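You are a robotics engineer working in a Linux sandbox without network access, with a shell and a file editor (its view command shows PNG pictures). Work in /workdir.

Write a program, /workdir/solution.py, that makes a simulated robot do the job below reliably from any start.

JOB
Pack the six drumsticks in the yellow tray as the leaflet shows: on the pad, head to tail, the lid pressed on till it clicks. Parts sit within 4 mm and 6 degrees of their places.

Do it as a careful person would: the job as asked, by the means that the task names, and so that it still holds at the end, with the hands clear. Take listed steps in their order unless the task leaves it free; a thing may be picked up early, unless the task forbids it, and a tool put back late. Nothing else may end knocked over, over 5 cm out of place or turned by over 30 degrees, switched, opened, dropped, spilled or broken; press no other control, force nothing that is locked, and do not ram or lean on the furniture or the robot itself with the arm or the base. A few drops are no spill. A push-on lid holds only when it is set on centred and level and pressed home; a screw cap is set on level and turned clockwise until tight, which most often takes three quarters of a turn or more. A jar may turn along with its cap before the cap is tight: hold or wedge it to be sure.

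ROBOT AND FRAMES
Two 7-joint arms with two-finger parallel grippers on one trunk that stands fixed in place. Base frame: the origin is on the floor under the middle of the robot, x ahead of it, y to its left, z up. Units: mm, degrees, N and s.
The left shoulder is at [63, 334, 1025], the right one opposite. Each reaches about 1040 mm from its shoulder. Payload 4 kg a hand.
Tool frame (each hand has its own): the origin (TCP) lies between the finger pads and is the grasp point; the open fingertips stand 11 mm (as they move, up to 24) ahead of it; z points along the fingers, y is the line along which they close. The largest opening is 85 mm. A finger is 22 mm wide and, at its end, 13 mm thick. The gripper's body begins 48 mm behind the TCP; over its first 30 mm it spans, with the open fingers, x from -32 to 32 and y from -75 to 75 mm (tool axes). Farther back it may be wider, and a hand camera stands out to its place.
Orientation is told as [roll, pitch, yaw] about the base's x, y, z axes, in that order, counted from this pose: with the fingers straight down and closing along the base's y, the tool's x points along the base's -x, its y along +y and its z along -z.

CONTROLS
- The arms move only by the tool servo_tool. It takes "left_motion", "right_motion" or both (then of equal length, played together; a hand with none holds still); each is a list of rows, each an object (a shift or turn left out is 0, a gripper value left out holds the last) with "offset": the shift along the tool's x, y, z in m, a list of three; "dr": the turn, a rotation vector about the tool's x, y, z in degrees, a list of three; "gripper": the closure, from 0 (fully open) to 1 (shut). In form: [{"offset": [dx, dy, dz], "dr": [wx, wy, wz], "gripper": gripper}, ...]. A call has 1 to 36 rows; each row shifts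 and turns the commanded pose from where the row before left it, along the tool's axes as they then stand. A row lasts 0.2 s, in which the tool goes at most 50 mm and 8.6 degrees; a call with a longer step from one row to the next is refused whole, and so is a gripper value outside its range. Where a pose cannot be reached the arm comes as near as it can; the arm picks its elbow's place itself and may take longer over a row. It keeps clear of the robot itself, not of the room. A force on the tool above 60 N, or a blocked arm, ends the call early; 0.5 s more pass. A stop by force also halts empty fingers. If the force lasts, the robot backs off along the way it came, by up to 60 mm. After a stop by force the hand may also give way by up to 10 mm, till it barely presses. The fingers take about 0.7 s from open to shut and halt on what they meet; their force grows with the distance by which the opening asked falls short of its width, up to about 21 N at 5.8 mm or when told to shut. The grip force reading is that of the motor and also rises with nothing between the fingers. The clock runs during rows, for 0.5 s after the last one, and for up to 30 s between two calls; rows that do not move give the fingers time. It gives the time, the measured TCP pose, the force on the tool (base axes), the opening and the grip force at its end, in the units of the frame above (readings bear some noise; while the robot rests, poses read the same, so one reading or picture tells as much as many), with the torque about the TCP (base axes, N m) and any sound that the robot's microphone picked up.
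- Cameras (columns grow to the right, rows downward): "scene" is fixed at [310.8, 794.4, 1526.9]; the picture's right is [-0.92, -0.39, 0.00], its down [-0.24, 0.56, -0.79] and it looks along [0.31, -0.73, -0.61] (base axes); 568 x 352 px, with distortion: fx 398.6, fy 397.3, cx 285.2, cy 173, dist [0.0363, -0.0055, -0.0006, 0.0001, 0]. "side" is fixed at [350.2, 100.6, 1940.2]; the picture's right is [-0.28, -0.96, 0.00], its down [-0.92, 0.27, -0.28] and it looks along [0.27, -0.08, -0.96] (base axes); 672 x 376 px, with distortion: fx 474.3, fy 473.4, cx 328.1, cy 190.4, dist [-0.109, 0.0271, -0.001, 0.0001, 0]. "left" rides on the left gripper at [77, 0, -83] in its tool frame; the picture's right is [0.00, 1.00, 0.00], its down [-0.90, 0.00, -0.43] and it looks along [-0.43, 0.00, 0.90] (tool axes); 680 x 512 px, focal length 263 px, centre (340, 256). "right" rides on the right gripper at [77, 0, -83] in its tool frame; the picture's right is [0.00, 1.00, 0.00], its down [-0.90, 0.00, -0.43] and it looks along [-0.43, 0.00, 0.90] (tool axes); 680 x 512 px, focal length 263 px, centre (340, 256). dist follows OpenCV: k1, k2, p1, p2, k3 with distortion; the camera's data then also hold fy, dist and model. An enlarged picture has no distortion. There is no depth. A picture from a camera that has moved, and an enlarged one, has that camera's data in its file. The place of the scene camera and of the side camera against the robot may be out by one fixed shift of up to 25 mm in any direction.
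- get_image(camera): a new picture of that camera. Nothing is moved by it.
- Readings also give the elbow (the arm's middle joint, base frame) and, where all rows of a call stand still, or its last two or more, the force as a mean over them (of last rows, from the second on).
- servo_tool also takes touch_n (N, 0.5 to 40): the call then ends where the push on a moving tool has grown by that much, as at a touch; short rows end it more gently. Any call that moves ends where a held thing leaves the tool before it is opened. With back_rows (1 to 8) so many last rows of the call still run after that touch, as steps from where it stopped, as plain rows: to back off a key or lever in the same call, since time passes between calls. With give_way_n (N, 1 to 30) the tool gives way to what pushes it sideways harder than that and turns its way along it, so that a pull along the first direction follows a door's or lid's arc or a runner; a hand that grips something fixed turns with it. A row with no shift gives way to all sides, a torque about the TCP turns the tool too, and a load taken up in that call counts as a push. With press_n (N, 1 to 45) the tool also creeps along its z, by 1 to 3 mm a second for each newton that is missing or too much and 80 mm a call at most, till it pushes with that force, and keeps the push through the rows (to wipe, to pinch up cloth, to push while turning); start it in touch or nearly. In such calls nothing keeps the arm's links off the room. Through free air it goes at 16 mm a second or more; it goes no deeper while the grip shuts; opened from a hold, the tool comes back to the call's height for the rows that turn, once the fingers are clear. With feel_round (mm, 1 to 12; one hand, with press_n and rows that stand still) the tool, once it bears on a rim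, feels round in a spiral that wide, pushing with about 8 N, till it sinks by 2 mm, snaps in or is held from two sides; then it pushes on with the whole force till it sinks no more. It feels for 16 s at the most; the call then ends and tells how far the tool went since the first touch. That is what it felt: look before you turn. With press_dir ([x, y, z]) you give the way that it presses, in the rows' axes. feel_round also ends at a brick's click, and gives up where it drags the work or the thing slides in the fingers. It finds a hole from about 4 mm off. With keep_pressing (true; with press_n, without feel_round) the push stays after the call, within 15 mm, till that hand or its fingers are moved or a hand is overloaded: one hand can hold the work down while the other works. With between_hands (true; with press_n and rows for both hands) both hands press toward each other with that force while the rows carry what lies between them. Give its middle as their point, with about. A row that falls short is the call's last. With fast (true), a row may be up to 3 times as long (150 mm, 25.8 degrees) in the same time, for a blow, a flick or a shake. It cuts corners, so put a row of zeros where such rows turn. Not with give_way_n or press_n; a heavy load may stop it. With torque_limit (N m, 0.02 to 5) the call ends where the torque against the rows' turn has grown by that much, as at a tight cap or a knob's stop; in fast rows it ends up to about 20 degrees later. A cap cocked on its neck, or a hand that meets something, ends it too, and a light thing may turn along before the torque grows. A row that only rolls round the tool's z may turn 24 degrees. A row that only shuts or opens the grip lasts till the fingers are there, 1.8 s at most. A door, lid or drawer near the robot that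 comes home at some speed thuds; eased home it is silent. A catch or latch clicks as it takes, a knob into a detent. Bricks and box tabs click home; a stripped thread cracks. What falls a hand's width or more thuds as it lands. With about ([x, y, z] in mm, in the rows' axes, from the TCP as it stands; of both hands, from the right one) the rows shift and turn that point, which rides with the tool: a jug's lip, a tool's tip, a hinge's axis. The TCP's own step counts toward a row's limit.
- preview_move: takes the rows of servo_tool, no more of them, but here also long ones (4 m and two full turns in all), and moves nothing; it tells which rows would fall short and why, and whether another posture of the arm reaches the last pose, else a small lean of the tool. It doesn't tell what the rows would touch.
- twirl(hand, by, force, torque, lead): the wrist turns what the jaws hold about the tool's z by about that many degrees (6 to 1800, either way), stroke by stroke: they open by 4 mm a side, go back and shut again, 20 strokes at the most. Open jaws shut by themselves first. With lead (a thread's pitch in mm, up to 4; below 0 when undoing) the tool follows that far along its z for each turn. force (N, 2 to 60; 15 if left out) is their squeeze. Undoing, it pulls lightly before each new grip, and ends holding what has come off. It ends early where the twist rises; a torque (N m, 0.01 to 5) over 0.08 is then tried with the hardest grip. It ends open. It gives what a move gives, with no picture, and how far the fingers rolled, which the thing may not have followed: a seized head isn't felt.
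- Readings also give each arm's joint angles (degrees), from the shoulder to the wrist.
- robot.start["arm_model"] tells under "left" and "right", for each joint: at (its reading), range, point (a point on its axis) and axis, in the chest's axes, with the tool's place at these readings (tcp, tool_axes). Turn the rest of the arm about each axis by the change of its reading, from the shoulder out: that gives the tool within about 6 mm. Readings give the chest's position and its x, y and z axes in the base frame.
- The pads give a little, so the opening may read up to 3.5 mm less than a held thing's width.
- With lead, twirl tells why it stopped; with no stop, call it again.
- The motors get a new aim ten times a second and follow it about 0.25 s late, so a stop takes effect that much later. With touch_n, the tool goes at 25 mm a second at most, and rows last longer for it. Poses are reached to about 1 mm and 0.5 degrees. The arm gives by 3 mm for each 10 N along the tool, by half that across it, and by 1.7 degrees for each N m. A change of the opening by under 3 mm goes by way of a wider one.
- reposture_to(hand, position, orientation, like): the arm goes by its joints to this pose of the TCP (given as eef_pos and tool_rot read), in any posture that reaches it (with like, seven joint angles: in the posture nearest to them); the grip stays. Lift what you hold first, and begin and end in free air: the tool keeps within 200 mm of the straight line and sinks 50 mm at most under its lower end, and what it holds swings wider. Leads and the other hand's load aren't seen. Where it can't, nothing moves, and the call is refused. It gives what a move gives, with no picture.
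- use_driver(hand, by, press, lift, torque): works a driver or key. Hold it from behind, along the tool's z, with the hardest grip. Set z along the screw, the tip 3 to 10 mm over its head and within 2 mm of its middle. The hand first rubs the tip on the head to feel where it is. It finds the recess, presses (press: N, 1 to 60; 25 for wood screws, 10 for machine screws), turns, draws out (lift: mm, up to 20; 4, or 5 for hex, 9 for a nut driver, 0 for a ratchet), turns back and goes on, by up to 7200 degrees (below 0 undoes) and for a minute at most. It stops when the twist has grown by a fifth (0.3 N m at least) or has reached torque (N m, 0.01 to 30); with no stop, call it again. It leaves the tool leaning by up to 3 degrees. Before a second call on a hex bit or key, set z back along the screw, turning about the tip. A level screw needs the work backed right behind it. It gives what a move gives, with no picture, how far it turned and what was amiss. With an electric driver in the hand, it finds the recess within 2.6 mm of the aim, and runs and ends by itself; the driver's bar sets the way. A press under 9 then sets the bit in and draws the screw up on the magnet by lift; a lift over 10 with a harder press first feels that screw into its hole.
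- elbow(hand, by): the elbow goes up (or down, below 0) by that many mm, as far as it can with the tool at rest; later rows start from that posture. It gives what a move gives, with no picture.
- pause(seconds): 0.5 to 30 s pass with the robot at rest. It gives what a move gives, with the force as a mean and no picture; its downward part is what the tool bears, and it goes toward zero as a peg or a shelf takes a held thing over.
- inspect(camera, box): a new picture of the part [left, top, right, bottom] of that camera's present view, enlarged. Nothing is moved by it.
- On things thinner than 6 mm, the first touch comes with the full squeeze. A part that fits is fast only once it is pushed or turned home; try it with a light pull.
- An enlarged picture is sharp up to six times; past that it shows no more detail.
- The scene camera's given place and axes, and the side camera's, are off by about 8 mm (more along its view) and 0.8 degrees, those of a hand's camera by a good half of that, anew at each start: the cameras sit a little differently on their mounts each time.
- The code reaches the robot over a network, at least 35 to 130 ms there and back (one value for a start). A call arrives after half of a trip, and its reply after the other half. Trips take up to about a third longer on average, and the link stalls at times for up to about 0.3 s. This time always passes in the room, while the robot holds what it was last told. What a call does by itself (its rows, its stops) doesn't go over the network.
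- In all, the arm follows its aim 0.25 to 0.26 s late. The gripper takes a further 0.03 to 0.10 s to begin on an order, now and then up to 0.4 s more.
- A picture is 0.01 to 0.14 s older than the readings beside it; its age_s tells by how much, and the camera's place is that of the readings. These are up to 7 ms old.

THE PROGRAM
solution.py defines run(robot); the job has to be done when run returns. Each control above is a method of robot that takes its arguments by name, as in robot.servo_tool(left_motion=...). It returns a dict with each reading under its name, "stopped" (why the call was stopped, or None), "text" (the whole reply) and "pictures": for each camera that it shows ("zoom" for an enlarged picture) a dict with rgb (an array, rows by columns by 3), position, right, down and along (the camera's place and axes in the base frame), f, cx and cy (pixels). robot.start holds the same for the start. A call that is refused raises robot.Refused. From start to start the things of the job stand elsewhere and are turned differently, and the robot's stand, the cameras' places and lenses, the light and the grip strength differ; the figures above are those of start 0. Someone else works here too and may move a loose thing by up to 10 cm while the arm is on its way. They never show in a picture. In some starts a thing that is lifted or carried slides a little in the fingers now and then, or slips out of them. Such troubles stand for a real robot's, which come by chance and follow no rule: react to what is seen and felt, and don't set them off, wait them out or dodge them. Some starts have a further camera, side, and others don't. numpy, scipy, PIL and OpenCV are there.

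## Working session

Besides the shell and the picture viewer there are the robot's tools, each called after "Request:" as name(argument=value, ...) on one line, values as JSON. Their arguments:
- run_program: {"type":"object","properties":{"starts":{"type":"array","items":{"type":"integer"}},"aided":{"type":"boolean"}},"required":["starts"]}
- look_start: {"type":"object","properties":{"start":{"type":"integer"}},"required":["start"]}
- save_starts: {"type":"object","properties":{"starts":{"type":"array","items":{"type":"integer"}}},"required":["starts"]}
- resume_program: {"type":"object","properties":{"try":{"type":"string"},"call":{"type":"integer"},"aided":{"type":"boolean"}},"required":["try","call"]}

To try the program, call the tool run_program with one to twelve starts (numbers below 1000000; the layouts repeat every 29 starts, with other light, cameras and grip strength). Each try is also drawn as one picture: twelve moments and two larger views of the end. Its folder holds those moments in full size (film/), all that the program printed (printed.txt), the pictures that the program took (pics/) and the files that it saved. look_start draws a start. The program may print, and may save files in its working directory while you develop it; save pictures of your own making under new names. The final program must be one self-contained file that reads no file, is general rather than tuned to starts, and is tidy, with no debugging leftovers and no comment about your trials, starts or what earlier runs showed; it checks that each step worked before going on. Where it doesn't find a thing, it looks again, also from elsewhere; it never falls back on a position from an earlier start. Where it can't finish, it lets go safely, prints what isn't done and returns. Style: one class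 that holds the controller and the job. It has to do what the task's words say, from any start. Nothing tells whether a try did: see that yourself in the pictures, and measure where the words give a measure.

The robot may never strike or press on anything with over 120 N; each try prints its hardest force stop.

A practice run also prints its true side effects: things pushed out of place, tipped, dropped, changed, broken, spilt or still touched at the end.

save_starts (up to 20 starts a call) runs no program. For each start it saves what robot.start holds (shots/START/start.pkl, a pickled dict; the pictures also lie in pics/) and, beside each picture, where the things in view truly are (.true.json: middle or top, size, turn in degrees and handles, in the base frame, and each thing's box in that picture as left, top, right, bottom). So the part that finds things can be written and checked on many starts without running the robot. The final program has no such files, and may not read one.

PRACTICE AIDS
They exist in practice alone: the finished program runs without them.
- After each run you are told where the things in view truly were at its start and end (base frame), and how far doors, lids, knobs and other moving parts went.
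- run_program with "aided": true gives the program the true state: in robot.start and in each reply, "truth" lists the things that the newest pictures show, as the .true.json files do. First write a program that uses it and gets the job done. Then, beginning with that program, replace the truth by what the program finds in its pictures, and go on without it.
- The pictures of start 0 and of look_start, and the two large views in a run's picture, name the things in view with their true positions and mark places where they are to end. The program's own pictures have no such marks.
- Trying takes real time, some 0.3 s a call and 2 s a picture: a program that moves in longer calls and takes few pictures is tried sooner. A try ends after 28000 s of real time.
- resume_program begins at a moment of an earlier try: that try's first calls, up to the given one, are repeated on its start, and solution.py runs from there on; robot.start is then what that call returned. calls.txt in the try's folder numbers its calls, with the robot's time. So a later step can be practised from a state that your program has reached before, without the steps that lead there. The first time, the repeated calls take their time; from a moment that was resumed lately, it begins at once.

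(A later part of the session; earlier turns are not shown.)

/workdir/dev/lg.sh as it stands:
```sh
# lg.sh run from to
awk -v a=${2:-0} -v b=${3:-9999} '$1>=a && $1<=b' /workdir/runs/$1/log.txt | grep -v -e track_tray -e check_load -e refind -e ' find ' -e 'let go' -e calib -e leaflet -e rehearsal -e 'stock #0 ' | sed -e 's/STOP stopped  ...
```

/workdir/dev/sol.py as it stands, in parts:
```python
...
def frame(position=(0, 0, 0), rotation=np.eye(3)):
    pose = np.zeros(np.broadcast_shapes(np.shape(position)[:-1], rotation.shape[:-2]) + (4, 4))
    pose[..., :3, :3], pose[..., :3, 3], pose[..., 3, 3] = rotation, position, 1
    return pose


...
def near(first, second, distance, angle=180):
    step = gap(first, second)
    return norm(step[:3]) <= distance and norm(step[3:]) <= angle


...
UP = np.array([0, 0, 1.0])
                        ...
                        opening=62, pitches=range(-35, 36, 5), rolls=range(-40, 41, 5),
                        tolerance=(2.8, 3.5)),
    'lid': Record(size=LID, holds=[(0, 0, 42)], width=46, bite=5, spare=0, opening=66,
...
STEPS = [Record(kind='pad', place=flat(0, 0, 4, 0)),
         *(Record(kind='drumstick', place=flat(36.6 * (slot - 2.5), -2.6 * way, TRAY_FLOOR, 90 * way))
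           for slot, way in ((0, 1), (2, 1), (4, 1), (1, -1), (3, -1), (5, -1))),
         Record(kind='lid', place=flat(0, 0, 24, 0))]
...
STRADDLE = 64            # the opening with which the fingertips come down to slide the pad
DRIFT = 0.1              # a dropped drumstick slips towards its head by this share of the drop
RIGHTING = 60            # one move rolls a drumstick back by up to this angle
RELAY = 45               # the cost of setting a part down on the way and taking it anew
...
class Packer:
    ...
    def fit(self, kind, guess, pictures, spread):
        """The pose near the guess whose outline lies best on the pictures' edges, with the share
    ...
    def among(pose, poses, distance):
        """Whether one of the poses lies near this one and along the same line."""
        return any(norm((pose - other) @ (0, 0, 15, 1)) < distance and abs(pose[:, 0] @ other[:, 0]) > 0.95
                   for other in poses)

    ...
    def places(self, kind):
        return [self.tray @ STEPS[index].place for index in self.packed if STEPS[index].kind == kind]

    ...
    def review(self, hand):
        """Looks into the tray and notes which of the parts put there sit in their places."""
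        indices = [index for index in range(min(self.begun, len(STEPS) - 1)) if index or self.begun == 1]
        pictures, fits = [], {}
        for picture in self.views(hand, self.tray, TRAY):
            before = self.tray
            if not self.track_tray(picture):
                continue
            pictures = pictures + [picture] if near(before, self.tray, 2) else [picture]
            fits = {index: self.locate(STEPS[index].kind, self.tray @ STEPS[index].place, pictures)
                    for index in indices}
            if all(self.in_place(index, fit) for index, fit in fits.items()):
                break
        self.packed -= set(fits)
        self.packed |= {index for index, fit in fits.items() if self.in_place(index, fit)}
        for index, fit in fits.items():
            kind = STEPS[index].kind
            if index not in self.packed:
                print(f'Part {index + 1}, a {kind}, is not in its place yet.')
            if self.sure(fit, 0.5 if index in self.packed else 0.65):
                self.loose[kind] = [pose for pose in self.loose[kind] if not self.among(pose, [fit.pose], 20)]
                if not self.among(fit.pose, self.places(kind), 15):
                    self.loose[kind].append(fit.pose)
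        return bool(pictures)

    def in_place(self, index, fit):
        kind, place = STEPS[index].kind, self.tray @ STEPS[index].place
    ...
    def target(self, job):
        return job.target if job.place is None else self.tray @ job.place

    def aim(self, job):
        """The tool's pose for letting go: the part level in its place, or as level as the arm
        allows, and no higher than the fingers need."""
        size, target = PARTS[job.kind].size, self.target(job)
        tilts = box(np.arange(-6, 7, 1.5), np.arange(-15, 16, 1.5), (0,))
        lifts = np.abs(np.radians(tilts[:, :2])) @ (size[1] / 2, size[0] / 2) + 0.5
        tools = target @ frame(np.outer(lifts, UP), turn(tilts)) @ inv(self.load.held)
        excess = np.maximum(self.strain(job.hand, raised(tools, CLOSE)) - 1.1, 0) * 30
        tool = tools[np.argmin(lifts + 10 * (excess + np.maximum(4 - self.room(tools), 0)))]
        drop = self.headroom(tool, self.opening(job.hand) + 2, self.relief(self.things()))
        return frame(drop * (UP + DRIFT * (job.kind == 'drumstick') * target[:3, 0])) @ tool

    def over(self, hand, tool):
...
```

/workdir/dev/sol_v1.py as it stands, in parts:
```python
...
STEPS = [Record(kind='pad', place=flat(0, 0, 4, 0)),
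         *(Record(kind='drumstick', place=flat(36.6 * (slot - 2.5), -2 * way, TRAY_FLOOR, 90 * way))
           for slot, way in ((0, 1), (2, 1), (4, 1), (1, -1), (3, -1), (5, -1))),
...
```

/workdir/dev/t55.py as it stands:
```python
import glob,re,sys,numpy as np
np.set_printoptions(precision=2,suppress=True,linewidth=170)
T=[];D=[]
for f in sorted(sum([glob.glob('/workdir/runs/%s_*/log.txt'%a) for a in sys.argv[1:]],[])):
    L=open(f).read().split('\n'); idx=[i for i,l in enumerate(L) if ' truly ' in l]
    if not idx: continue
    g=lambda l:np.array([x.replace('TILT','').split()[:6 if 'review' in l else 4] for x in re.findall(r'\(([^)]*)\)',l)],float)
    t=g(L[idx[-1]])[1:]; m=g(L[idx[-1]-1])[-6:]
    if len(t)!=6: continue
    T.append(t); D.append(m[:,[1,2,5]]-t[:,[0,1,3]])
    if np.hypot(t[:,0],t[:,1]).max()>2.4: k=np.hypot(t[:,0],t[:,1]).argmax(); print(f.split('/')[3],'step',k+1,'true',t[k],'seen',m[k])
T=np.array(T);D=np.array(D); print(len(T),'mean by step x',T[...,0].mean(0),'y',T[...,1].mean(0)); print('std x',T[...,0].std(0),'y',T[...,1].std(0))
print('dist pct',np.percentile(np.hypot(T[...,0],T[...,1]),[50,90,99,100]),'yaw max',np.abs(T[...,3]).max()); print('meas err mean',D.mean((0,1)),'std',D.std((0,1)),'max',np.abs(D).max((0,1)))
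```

View /workdir/view/a.png

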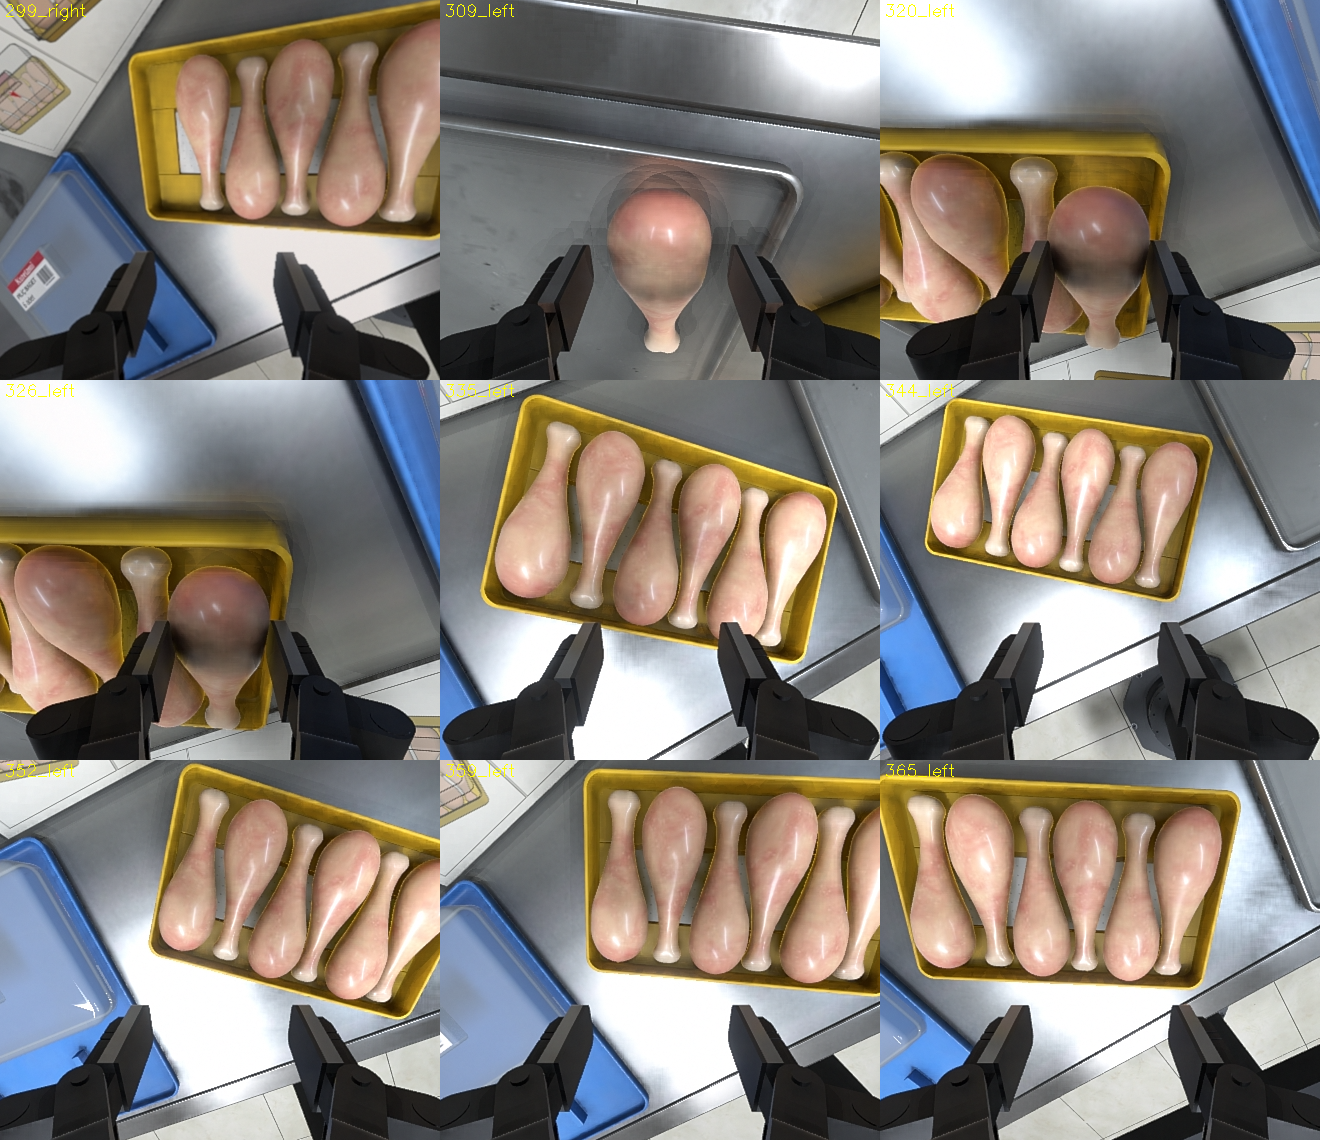

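```bash
cd /workdir && cp solution.py dev/final_037.py && cat dev/sol.py dev/wrap.py > solution.py && cat dev/cv.sh
```

```text
# cv.sh run from to
bash /workdir/dev/lg.sh $1 ${2:-0} ${3:-9999} 130 | grep -v -e review -e truly -e STOP -e stock -e EXAMINE -e MISROLL | sed -e 's/drumstick/d/g' -e 's/== step/=/' | awk '{printf "%s; ", $0}' | sed 's/; *\([0-9]* =\)/\n\1/g' | cut -c1-${4:-230}
```

Request:
run_program(starts=[1030], aided=true)

```text
start 1030: the program ran to its end; ended at 521 s after 355 calls; force stops 0; side effects: none; picture: runs/038_start1030/film.png
truly, at the start (base frame, mm): yellow meat tray middle [633.0, 12.0, 855.0], turned -128.0 degrees; white soaker pad middle [557.0, 325.0, 859.0], turned -90.0 degrees; chicken drumstick middle [576.0, -207.0, 862.0], turned 7.0 degrees; chicken drumstick middle [574.0, -295.0, 862.0], turned -12.0 degrees; chicken drumstick middle [578.0, -382.0, 862.0], turned 176.0 degrees; chicken drumstick middle [699.0, -480.0, 858.0], turned -173.0 degrees; chicken drumstick middle [708.0, -297.0, 862.0], turned 9.0 degrees; chicken drumstick middle [709.0, -384.0, 862.0], turned -6.0 degrees; clear pack lid middle [692.0, 325.0, 867.0], turned -90.0 degrees; steel chicken tray middle [642.0, -295.0, 846.0], turned -90.0 degrees
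truly, at the end (base frame, mm): yellow meat tray middle [630.0, 12.0, 855.0], turned -128.0 degrees; white soaker pad middle [631.0, 10.0, 845.0], turned -127.0 degrees; chicken drumstick middle [684.0, 85.0, 865.0], turned -38.0 degrees; chicken drumstick middle [621.0, -5.0, 865.0], turned 143.0 degrees; chicken drumstick middle [641.0, 26.0, 865.0], turned -38.0 degrees; chicken drumstick middle [665.0, 55.0, 865.0], turned 142.0 degrees; chicken drumstick middle [594.0, -30.0, 865.0], turned -37.0 degrees; chicken drumstick middle [577.0, -63.0, 865.0], turned 142.0 degrees; clear pack lid middle [630.0, 12.0, 887.0], turned 52.0 degrees; blue parts tray middle [642.0, 325.0, 849.0], turned -90.0 degrees; steel chicken tray middle [642.0, -295.0, 846.0], turned -90.0 degrees
== step 11 ASIDE 1 EXAMINE 3 | Six drumsticks are packed on the pad and the lid has clicked. real 481
```

```bash
cd /workdir && cp dev/sol.py solution.py && grep -e review -e truly -e "== step" -e calib runs/038_start1030/log.txt | cut -c1-250 | tail -19
```

```text
  234 == step 4 drumstick right at [ 708. -297.  845.] slopes [-0.  0.] flip 180 lean [0. 0.] cost 38 
  269   review #51 [0, 2, 3, 4] (0.79 2.5 -1.3 0.8 0.1 0.2) (0.84 -0.2 -0.3 0.8 0.0 0.5) (0.89 2.0 -1.1 0.9 0.0 0.0) (0.83 -0.9 0.0 0.4 -0.0 0.5)
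  269   truly (-0.2 -1.4 -0.5 1.0) (1.6 -0.9 0.0 0.0) (-0.2 -0.2 0.0 1.0) (2.1 -1.3 0.0 0.0) (-0.5 0.4 0.0 1.0)
  276 == step 1 drumstick right at [575. -58. 877.] slopes [  -9. -180.] flip 126 lean [ -77. -151.] cost 420 ASIDE [ 577. -382.  875.]
  305   review #60 [0, 2, 3, 4] (0.12 -6.0 -2.2 11.3 30.7 5.6) (0.86 -0.6 0.1 1.4 0.0 0.7) (0.88 1.8 -0.7 1.3 0.0 0.3) (0.81 -0.5 -0.2 0.9 -0.0 0.5)
  305   truly (-0.2 -1.4 -0.5 1.0) (-0.2 -73.4 0.0 1.0) (-0.2 -0.2 0.0 1.0) (2.1 -1.3 0.0 0.0) (-0.5 0.4 0.0 1.0)
  320 == step 1 drumstick right at [ 709. -384.  844.] slopes [-1.  0.] flip 180 lean [-0. -0.] cost 34 
  351   review #69 [0, 1, 2, 3, 4] (0.83 -0.4 -0.1 0.5 0.0 0.1) (0.84 -0.6 0.1 0.6 0.0 0.5) (0.88 1.5 -0.7 0.7 0.0 -0.1) (0.86 -0.5 -0.5 0.5 0.0 0.2)
  351   truly (-0.2 -1.4 -0.5 1.0) (-1.2 -0.6 0.0 0.0) (-0.2 -0.2 0.0 1.0) (2.1 -1.3 0.0 0.0) (-0.5 0.4 0.0 1.0)
  351 == step 5 drumstick right at [ 577. -382.  844.] slopes [0. 0.] flip 0 lean [ 0. -0.] cost 30 
  390   review #77 [0, 1, 2, 3, 4, 5] (0.83 -0.6 -0.3 0.6 0.0 0.1) (0.84 -0.3 0.3 0.2 -0.0 0.6) (0.85 1.8 -0.8 0.4 0.0 0.4) (0.83 -0.7 -0.5 0.0 0.0 0.1) (0.89 1.9 -0.1 0.1 0.0 0.1)
  390   truly (-0.2 -1.4 -0.5 1.0) (-1.2 -0.6 0.0 0.0) (-0.2 -0.2 0.0 1.0) (2.1 -1.3 0.0 0.0) (-0.5 0.4 0.0 1.0) (2.0 0.3 0.0 -0.0)
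  396 == step 6 drumstick left at [ 576. -207.  845.] slopes [-0.  0.] flip 0 lean [ -5. -10.] cost 26 
  442   review #84 [0, 1, 2, 3, 4, 5] (0.84 -0.9 -0.5 1.0 0.1 0.1) (0.84 -0.7 0.0 0.4 0.0 0.6) (0.83 1.6 -0.8 0.4 -0.0 0.2) (0.83 -0.4 -0.4 -0.1 -0.0 0.5) (0.86 2.1 -0.0 0.3 0.0 -0.1) (0.83 3.0 2.7 0.6 -0.0 0.2)
  442   truly (-0.2 -1.4 -0.5 1.0) (-1.2 -0.6 0.0 0.0) (-0.2 -0.2 0.0 1.0) (2.1 -1.3 0.0 0.0) (-0.5 0.4 0.0 1.0) (2.0 0.3 0.0 -0.0) (2.1 3.3 0.0 -0.0)
  450 == step 6 drumstick left at [690.  87. 847.] slopes [0. 0.] flip 180 lean [-0. -0.] cost 119 
  479   review #94 [0, 1, 2, 3, 4, 5, 6] (0.80 -0.9 -0.3 1.3 0.1 0.3) (0.83 -0.5 0.2 0.6 0.1 0.8) (0.82 1.9 -0.4 0.3 -0.0 0.4) (0.80 -0.6 -0.5 0.4 -0.0 0.4) (0.83 1.8 -0.2 0.0 0.0 0.1) (0.80 -0.5 -0.9 0.5 0.1 -0.3)
  479   truly (-0.2 -1.4 -0.5 1.0) (-1.2 -0.6 0.0 0.0) (-0.8 0.6 0.0 1.0) (1.5 -0.5 0.0 0.0) (0.1 -0.4 0.0 -0.0) (2.0 0.3 0.0 -0.0) (-1.2 -0.6 0.0 -0.0)
  479 == step 7 lid left at [693. 325. 844.] slopes [-0.  2.] flip 0 lean [-2.  0.] cost 2 
```

```bash
cd /workdir/dev && python - <<'E'
s=open('sol.py').read()
def rep(a,b):
    global s
    assert s.count(a)==1,(s.count(a),a)
    s=s.replace(a,b)
rep("-2.6 * way","-2 * way")
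rep("tolerance=(2.8, 3.5))","tolerance=(2.9, 3.5))")
rep("""DRIFT = 0.1              # a dropped drumstick slips towards its head by this share of the drop
""","""CREEP = 0.6              # a drumstick that is let go settles this far towards its knob,
DRIFT = 0.1              # and slips towards its head by this share of the height that it sinks
""")
rep("""        return frame(drop * (UP + DRIFT * (job.kind == 'drumstick') * target[:3, 0])) @ tool
""","""        lead = DRIFT * drop - CREEP if job.kind == 'drumstick' else 0
        return frame(drop * UP + lead * target[:3, 0]) @ tool
""")
rep("""                if not self.among(fit.pose, self.places(kind), 15):
                    self.loose[kind].append(fit.pose)
""","""                if not self.among(fit.pose, self.places(kind), 15):
                    self.loose[kind].append(fit.pose)
                    if kind == 'drumstick' and near(self.tray @ STEPS[index].place, fit.pose, 6, 6):
                        self.examined.append(fit.pose)
""")
open('sol.py','w').write(s)
E
grep -n "examined" sol.py; python -c "import sol" && cat sol.py wrap.py > ../solution.py
```

```text
230:        self.examined = []                                   # poses of drumsticks whose roll is certain
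867:                self.examined = [self.upright(pose) for pose in self.loose['drumstick']]
890:            self.examined.append(best.pose if self.sure(best) else pose)
891:            self.loose['drumstick'].append(self.examined[-1])
898:                        if not any(near(pose, other, 8, 12) for other in self.examined)]
926:                        self.examined.append(fit.pose)
1217:                self.examined = [other for other in self.examined if not self.among(other, [pose], 20)]
```

Request:
run_program(starts=[1030,1026,1017,1028,1035,1034], aided=true)

```text
start 1030: the program ran to its end; ended at 478 s after 329 calls; force stops 0; side effects: none; picture: runs/039_start1030/film.png
truly, at the start (base frame, mm): yellow meat tray middle [633.0, 12.0, 855.0], turned -128.0 degrees; white soaker pad middle [557.0, 325.0, 859.0], turned -90.0 degrees; chicken drumstick middle [576.0, -207.0, 862.0], turned 7.0 degrees; chicken drumstick middle [574.0, -295.0, 862.0], turned -12.0 degrees; chicken drumstick middle [578.0, -382.0, 862.0], turned 176.0 degrees; chicken drumstick middle [699.0, -480.0, 858.0], turned -173.0 degrees; chicken drumstick middle [708.0, -297.0, 862.0], turned 9.0 degrees; chicken drumstick middle [709.0, -384.0, 862.0], turned -6.0 degrees; clear pack lid middle [692.0, 325.0, 867.0], turned -90.0 degrees; steel chicken tray middle [642.0, -295.0, 846.0], turned -90.0 degrees
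truly, at the end (base frame, mm): yellow meat tray middle [633.0, 10.0, 855.0], turned -128.0 degrees; white soaker pad middle [632.0, 11.0, 845.0], turned -128.0 degrees; chicken drumstick middle [687.0, 81.0, 865.0], turned -38.0 degrees; chicken drumstick middle [578.0, -63.0, 865.0], turned 142.0 degrees; chicken drumstick middle [623.0, -4.0, 865.0], turned 142.0 degrees; chicken drumstick middle [668.0, 52.0, 865.0], turned 142.0 degrees; chicken drumstick middle [596.0, -32.0, 865.0], turned -37.0 degrees; chicken drumstick middle [642.0, 27.0, 865.0], turned -38.0 degrees; clear pack lid middle [633.0, 10.0, 887.0], turned 52.0 degrees; blue parts tray middle [642.0, 325.0, 849.0], turned -90.0 degrees; steel chicken tray middle [642.0, -295.0, 846.0], turned -90.0 degrees
== step 10 pick False 1 EXAMINE 1 | Six drumsticks are packed on the pad and the lid has clicked. real 501

start 1026: the program ran to its end; ended at 382 s after 271 calls; force stops 0; side effects: none; picture: runs/039_start1026/film.png
truly, at the start (base frame, mm): yellow meat tray middle [622.0, 31.0, 855.0], turned 1.0 degrees; white soaker pad middle [557.0, 375.0, 859.0], turned -90.0 degrees; chicken drumstick middle [576.0, -157.0, 862.0], turned 7.0 degrees; chicken drumstick middle [574.0, -245.0, 862.0], turned -12.0 degrees; chicken drumstick middle [578.0, -332.0, 862.0], turned 176.0 degrees; chicken drumstick middle [710.0, -159.0, 862.0], turned -174.0 degrees; chicken drumstick middle [708.0, -247.0, 862.0], turned 9.0 degrees; chicken drumstick middle [623.0, -440.0, 858.0], turned -8.0 degrees; clear pack lid middle [692.0, 375.0, 867.0], turned -90.0 degrees; steel chicken tray middle [642.0, -245.0, 846.0], turned -90.0 degrees
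truly, at the end (base frame, mm): yellow meat tray middle [623.0, 32.0, 855.0], turned 1.0 degrees; white soaker pad middle [623.0, 32.0, 845.0], turned -179.0 degrees; chicken drumstick middle [714.0, 34.0, 865.0], turned -89.0 degrees; chicken drumstick middle [679.0, 32.0, 865.0], turned 91.0 degrees; chicken drumstick middle [533.0, 29.0, 865.0], turned 91.0 degrees; chicken drumstick middle [641.0, 32.0, 865.0], turned -89.0 degrees; chicken drumstick middle [605.0, 28.0, 865.0], turned 91.0 degrees; chicken drumstick middle [568.0, 34.0, 865.0], turned -89.0 degrees; clear pack lid middle [623.0, 32.0, 887.0], turned 1.0 degrees; blue parts tray middle [642.0, 375.0, 849.0], turned -90.0 degrees; steel chicken tray middle [642.0, -245.0, 846.0], turned -90.0 degrees
== step 9 left the tool 2 SEEK 1 failed 2 | Six drumsticks are packed on the pad and the lid has clicked. real 358

start 1017: the program ran to its end; ended at 403 s after 272 calls; force stops 0; side effects: none; picture: runs/039_start1017/film.png
truly, at the start (base frame, mm): yellow meat tray middle [718.0, 96.0, 855.0], turned 85.0 degrees; white soaker pad middle [607.0, 375.0, 859.0], turned -90.0 degrees; chicken drumstick middle [626.0, -157.0, 862.0], turned 7.0 degrees; chicken drumstick middle [624.0, -245.0, 862.0], turned -12.0 degrees; chicken drumstick middle [628.0, -332.0, 862.0], turned 176.0 degrees; chicken drumstick middle [760.0, -159.0, 862.0], turned -174.0 degrees; chicken drumstick middle [758.0, -247.0, 862.0], turned 9.0 degrees; chicken drumstick middle [759.0, -423.0, 858.0], turned 15.0 degrees; clear pack lid middle [742.0, 375.0, 867.0], turned -90.0 degrees; blue parts tray middle [692.0, 375.0, 849.0], turned -90.0 degrees
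truly, at the end (base frame, mm): yellow meat tray middle [718.0, 97.0, 855.0], turned 85.0 degrees; white soaker pad middle [719.0, 97.0, 845.0], turned -95.0 degrees; chicken drumstick middle [723.0, 188.0, 865.0], turned -6.0 degrees; chicken drumstick middle [719.0, 78.0, 865.0], turned 175.0 degrees; chicken drumstick middle [712.0, 5.0, 865.0], turned 175.0 degrees; chicken drumstick middle [726.0, 150.0, 865.0], turned 174.0 degrees; chicken drumstick middle [718.0, 116.0, 865.0], turned -6.0 degrees; chicken drumstick middle [714.0, 43.0, 865.0], turned -5.0 degrees; clear pack lid middle [718.0, 97.0, 887.0], turned -95.0 degrees; blue parts tray middle [692.0, 375.0, 849.0], turned -90.0 degrees; steel chicken tray middle [692.0, -245.0, 846.0], turned -90.0 degrees
== step 8 | Six drumsticks are packed on the pad and the lid has clicked. real 410

start 1028: the program ran to its end; ended at 339 s after 251 calls; force stops 0; side effects: none; picture: runs/039_start1028/film.png
truly, at the start (base frame, mm): yellow meat tray middle [675.0, -9.0, 855.0], turned 28.0 degrees; white soaker pad middle [609.0, 348.0, 859.0], turned -91.0 degrees; chicken drumstick middle [626.0, -207.0, 862.0], turned 7.0 degrees; chicken drumstick middle [624.0, -295.0, 862.0], turned -12.0 degrees; chicken drumstick middle [628.0, -382.0, 862.0], turned 176.0 degrees; chicken drumstick middle [760.0, -209.0, 862.0], turned -174.0 degrees; chicken drumstick middle [758.0, -297.0, 862.0], turned 9.0 degrees; chicken drumstick middle [759.0, -384.0, 862.0], turned -6.0 degrees; clear pack lid middle [744.0, 346.0, 867.0], turned -91.0 degrees; blue parts tray middle [694.0, 347.0, 849.0], turned -91.0 degrees; steel chicken tray middle [692.0, -295.0, 846.0], turned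 -90.0 degrees
truly, at the end (base frame, mm): yellow meat tray middle [676.0, -10.0, 855.0], turned 28.0 degrees; white soaker pad middle [676.0, -10.0, 845.0], turned 28.0 degrees; chicken drumstick middle [755.0, 37.0, 865.0], turned -62.0 degrees; chicken drumstick middle [626.0, -33.0, 865.0], turned -62.0 degrees; chicken drumstick middle [596.0, -55.0, 865.0], turned 118.0 degrees; chicken drumstick middle [725.0, 14.0, 865.0], turned 119.0 degrees; chicken drumstick middle [661.0, -21.0, 865.0], turned 118.0 degrees; chicken drumstick middle [689.0, 0.0, 865.0], turned -60.0 degrees; clear pack lid middle [676.0, -10.0, 887.0], turned -152.0 degrees; blue parts tray middle [694.0, 347.0, 849.0], turned -91.0 degrees; steel chicken tray middle [692.0, -295.0, 846.0], turned -90.0 degrees
== step 8 | Six drumsticks are packed on the pad and the lid has clicked. real 330

start 1035: the program ran to its end; ended at 404 s after 291 calls; force stops 0; side effects: none; picture: runs/039_start1035/film.png
truly, at the start (base frame, mm): yellow meat tray middle [681.0, 9.0, 855.0], turned 24.0 degrees; white soaker pad middle [607.0, 325.0, 859.0], turned -90.0 degrees; chicken drumstick middle [626.0, -207.0, 862.0], turned 7.0 degrees; chicken drumstick middle [610.0, -333.0, 862.0], turned -144.0 degrees; chicken drumstick middle [716.0, -491.0, 858.0], turned -8.0 degrees; chicken drumstick middle [760.0, -209.0, 862.0], turned -174.0 degrees; chicken drumstick middle [758.0, -297.0, 862.0], turned 9.0 degrees; chicken drumstick middle [759.0, -384.0, 862.0], turned -6.0 degrees; clear pack lid middle [742.0, 325.0, 867.0], turned -90.0 degrees
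truly, at the end (base frame, mm): yellow meat tray middle [680.0, 9.0, 855.0], turned 23.0 degrees; white soaker pad middle [681.0, 9.0, 845.0], turned 23.0 degrees; chicken drumstick middle [763.0, 48.0, 865.0], turned -66.0 degrees; chicken drumstick middle [628.0, -12.0, 865.0], turned -66.0 degrees; chicken drumstick middle [598.0, -31.0, 865.0], turned 113.0 degrees; chicken drumstick middle [696.0, 17.0, 865.0], turned -67.0 degrees; chicken drumstick middle [664.0, -1.0, 865.0], turned 113.0 degrees; chicken drumstick middle [731.0, 28.0, 865.0], turned 113.0 degrees; clear pack lid middle [680.0, 9.0, 887.0], turned -156.0 degrees; blue parts tray middle [692.0, 325.0, 849.0], turned -90.0 degrees; steel chicken tray middle [692.0, -295.0, 846.0], turned -90.0 degrees
== step 9 | Six drumsticks are packed on the pad and the lid has clicked. real 417

start 1034: the program ran to its end; ended at 477 s after 369 calls; force stops 0; side effects: none; picture: runs/039_start1034/film.png
truly, at the start (base frame, mm): yellow meat tray middle [632.0, 32.0, 855.0], turned 2.0 degrees; white soaker pad middle [557.0, 325.0, 859.0], turned -90.0 degrees; chicken drumstick middle [530.0, -110.0, 858.0], turned 176.0 degrees; chicken drumstick middle [545.0, -226.0, 862.0], turned -110.0 degrees; chicken drumstick middle [604.0, -517.0, 858.0], turned -19.0 degrees; chicken drumstick middle [710.0, -209.0, 862.0], turned -174.0 degrees; chicken drumstick middle [708.0, -297.0, 862.0], turned 9.0 degrees; chicken drumstick middle [709.0, -384.0, 862.0], turned -6.0 degrees; clear pack lid middle [692.0, 325.0, 867.0], turned -90.0 degrees; steel chicken tray middle [642.0, -295.0, 846.0], turned -90.0 degrees; blue parts tray middle [642.0, 325.0, 849.0], turned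 -90.0 degrees
truly, at the end (base frame, mm): yellow meat tray middle [632.0, 32.0, 855.0], turned 2.0 degrees; white soaker pad middle [632.0, 31.0, 845.0], turned -178.0 degrees; chicken drumstick middle [724.0, 36.0, 865.0], turned -88.0 degrees; chicken drumstick middle [577.0, 30.0, 865.0], turned -88.0 degrees; chicken drumstick middle [687.0, 31.0, 865.0], turned 92.0 degrees; chicken drumstick middle [650.0, 34.0, 865.0], turned -88.0 degrees; chicken drumstick middle [540.0, 25.0, 865.0], turned 92.0 degrees; chicken drumstick middle [613.0, 28.0, 865.0], turned 92.0 degrees; clear pack lid middle [632.0, 32.0, 887.0], turned -178.0 degrees; blue parts tray middle [642.0, 325.0, 849.0], turned -90.0 degrees; steel chicken tray middle [642.0, -295.0, 846.0], turned -90.0 degrees
== step 12 left the tool 1 SEEK 1 failed 1 EXAMINE 1 | Six drumsticks are packed on the pad and the lid has clicked. real 519
```

```bash
cd /workdir && cp dev/sol.py solution.py && python dev/t55.py 039; for r in 1034 1030; do grep -e review -e "== step" -e EXAMINE -e "pick False" -e "left the" runs/039_start$r/log.txt | sed -E 's/(review #[0-9]+ \[[^]]*\]).*(\([^)]*\))$/\1 last \2/' | cut -c1-135 | tail -13; echo; done
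```

```text
039_start1028 step 6 true [-2.4  0.3  0.  -0. ] seen [ 0.88 -1.5  -0.4   0.5   0.   -0.5 ]
039_start1030 step 6 true [ 0.8 -2.3  0.   1. ] seen [ 0.9  1.  -2.4  0.2  0.1  0.4]
6 mean by step x [-0.1  -0.38  0.15  0.07 -0.08 -0.5 ] y [-0.33  0.05  0.27 -0.25 -0.43 -0.52]
std x [1.2  0.72 1.   1.43 0.82 1.22] y [0.65 0.74 0.27 0.93 1.11 0.92]
dist pct [1.28 2.15 2.43 2.44] yaw max 2.0
meas err mean [-0.03 -0.12  0.17] std [0.48 0.41 0.4 ] max [1.3 0.8 0.9]
  240 == step 4 drumstick right at [ 548. -223.  844.] slopes [0. 0.] flip 0 lean [-0.  0.] cost 38 
  276   review #59 [0, 1, 2, 3, 4] last (0.85 1.6 -0.6 0.7 -0.0 0.1)
  276 == step 5 drumstick right at [ 711. -208.  845.] slopes [0. 0.] flip 0 lean [-0. 15.] cost 38 
  311   review #66 [0, 1, 2, 3, 4] last (0.89 3.0 -0.3 0.4 0.0 0.0)
  316 == step 5 drumstick left at [650.  33. 847.] slopes [-0.  0.] flip 0 lean [ 0. -5.] cost 44 
  344   review #73 [0, 1, 2, 3, 4, 5] last (0.85 0.3 0.2 0.6 0.0 -0.5)
  344 == step 6 drumstick left at [ 531. -109.  840.] slopes [-0.  0.] flip 0 lean [ 5. -5.] cost 17 
  382   review #81 [0, 1, 2, 3, 4, 5] last (0.71 1.9 -2.9 0.9 0.1 -0.2)
  382 == step 6 drumstick left at [721.  37. 848.] slopes [-0.  0.] flip 0 lean [ 5. -5.] cost 137 
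  412   review #88 [0, 1, 2, 4, 5, 6] last (0.83 0.7 0.4 0.9 0.0 0.1)
  412 == step 3 drumstick left at [691.  30. 847.] slopes [0. 0.] flip 0 lean [-0. 15.] cost 31 
  437   review #94 [0, 1, 2, 3, 4, 5, 6] last (0.87 0.6 0.4 0.8 0.0 0.0)
  437 == step 7 lid left at [694. 326. 845.] slopes [-0.  1.] flip 0 lean [-0. -0.] cost 1 

  249   review #46 [0, 1, 2, 3] last (0.88 2.6 1.0 0.7 -0.0 0.3)
  249 == step 4 drumstick right at [ 709. -297.  845.] slopes [0. 0.] flip 180 lean [-0.  0.] cost 38 
  280   review #53 [0, 1, 2, 3, 4] last (0.86 -1.3 -1.6 0.2 -0.0 0.9)
  280 == step 5 drumstick right at [ 711. -384.  845.] slopes [-0.  0.] flip 180 lean [ 0. -0.] cost 34 
  318   review #60 [0, 1, 2, 3, 4, 5] last (0.83 -1.0 0.2 0.9 0.0 0.1)
  323 == step 6 drumstick left at [ 577. -207.  845.] slopes [-0.  0.] flip 0 lean [ -5. -10.] cost 26 
  330   pick False w 62.0 0.1
  345   EXAMINE #64 was 0 true 0 views 3 0:87 -180:82 -31:78 147:77
  345 == step 6 drumstick right at [ 574. -279.  845.] slopes [-0. -0.] flip 0 lean [10.  0.] cost 35 
  392   review #72 [0, 1, 2, 4, 5, 6] last (0.70 0.8 -1.8 0.4 -0.0 -0.0)
  400 == step 3 drumstick left at [666.  53. 849.] slopes [ 0. -0.] flip 0 lean [ 0. 10.] cost 27 
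  435   review #79 [0, 1, 2, 3, 4, 5, 6] last (0.90 1.0 -2.4 0.2 0.1 0.4)
  435 == step 7 lid left at [693. 326. 845.] slopes [-0.  2.] flip 0 lean [-2.  0.] cost 2 
```

```bash
cd /workdir && cmp dev/sol.py solution.py && md5sum solution.py && grep -n -i -E "open\(|pickle|truth|import time|debug|start[0-9]|trial" solution.py
```

```text
db8087f6032aea502ee10e504c994681  solution.py
```

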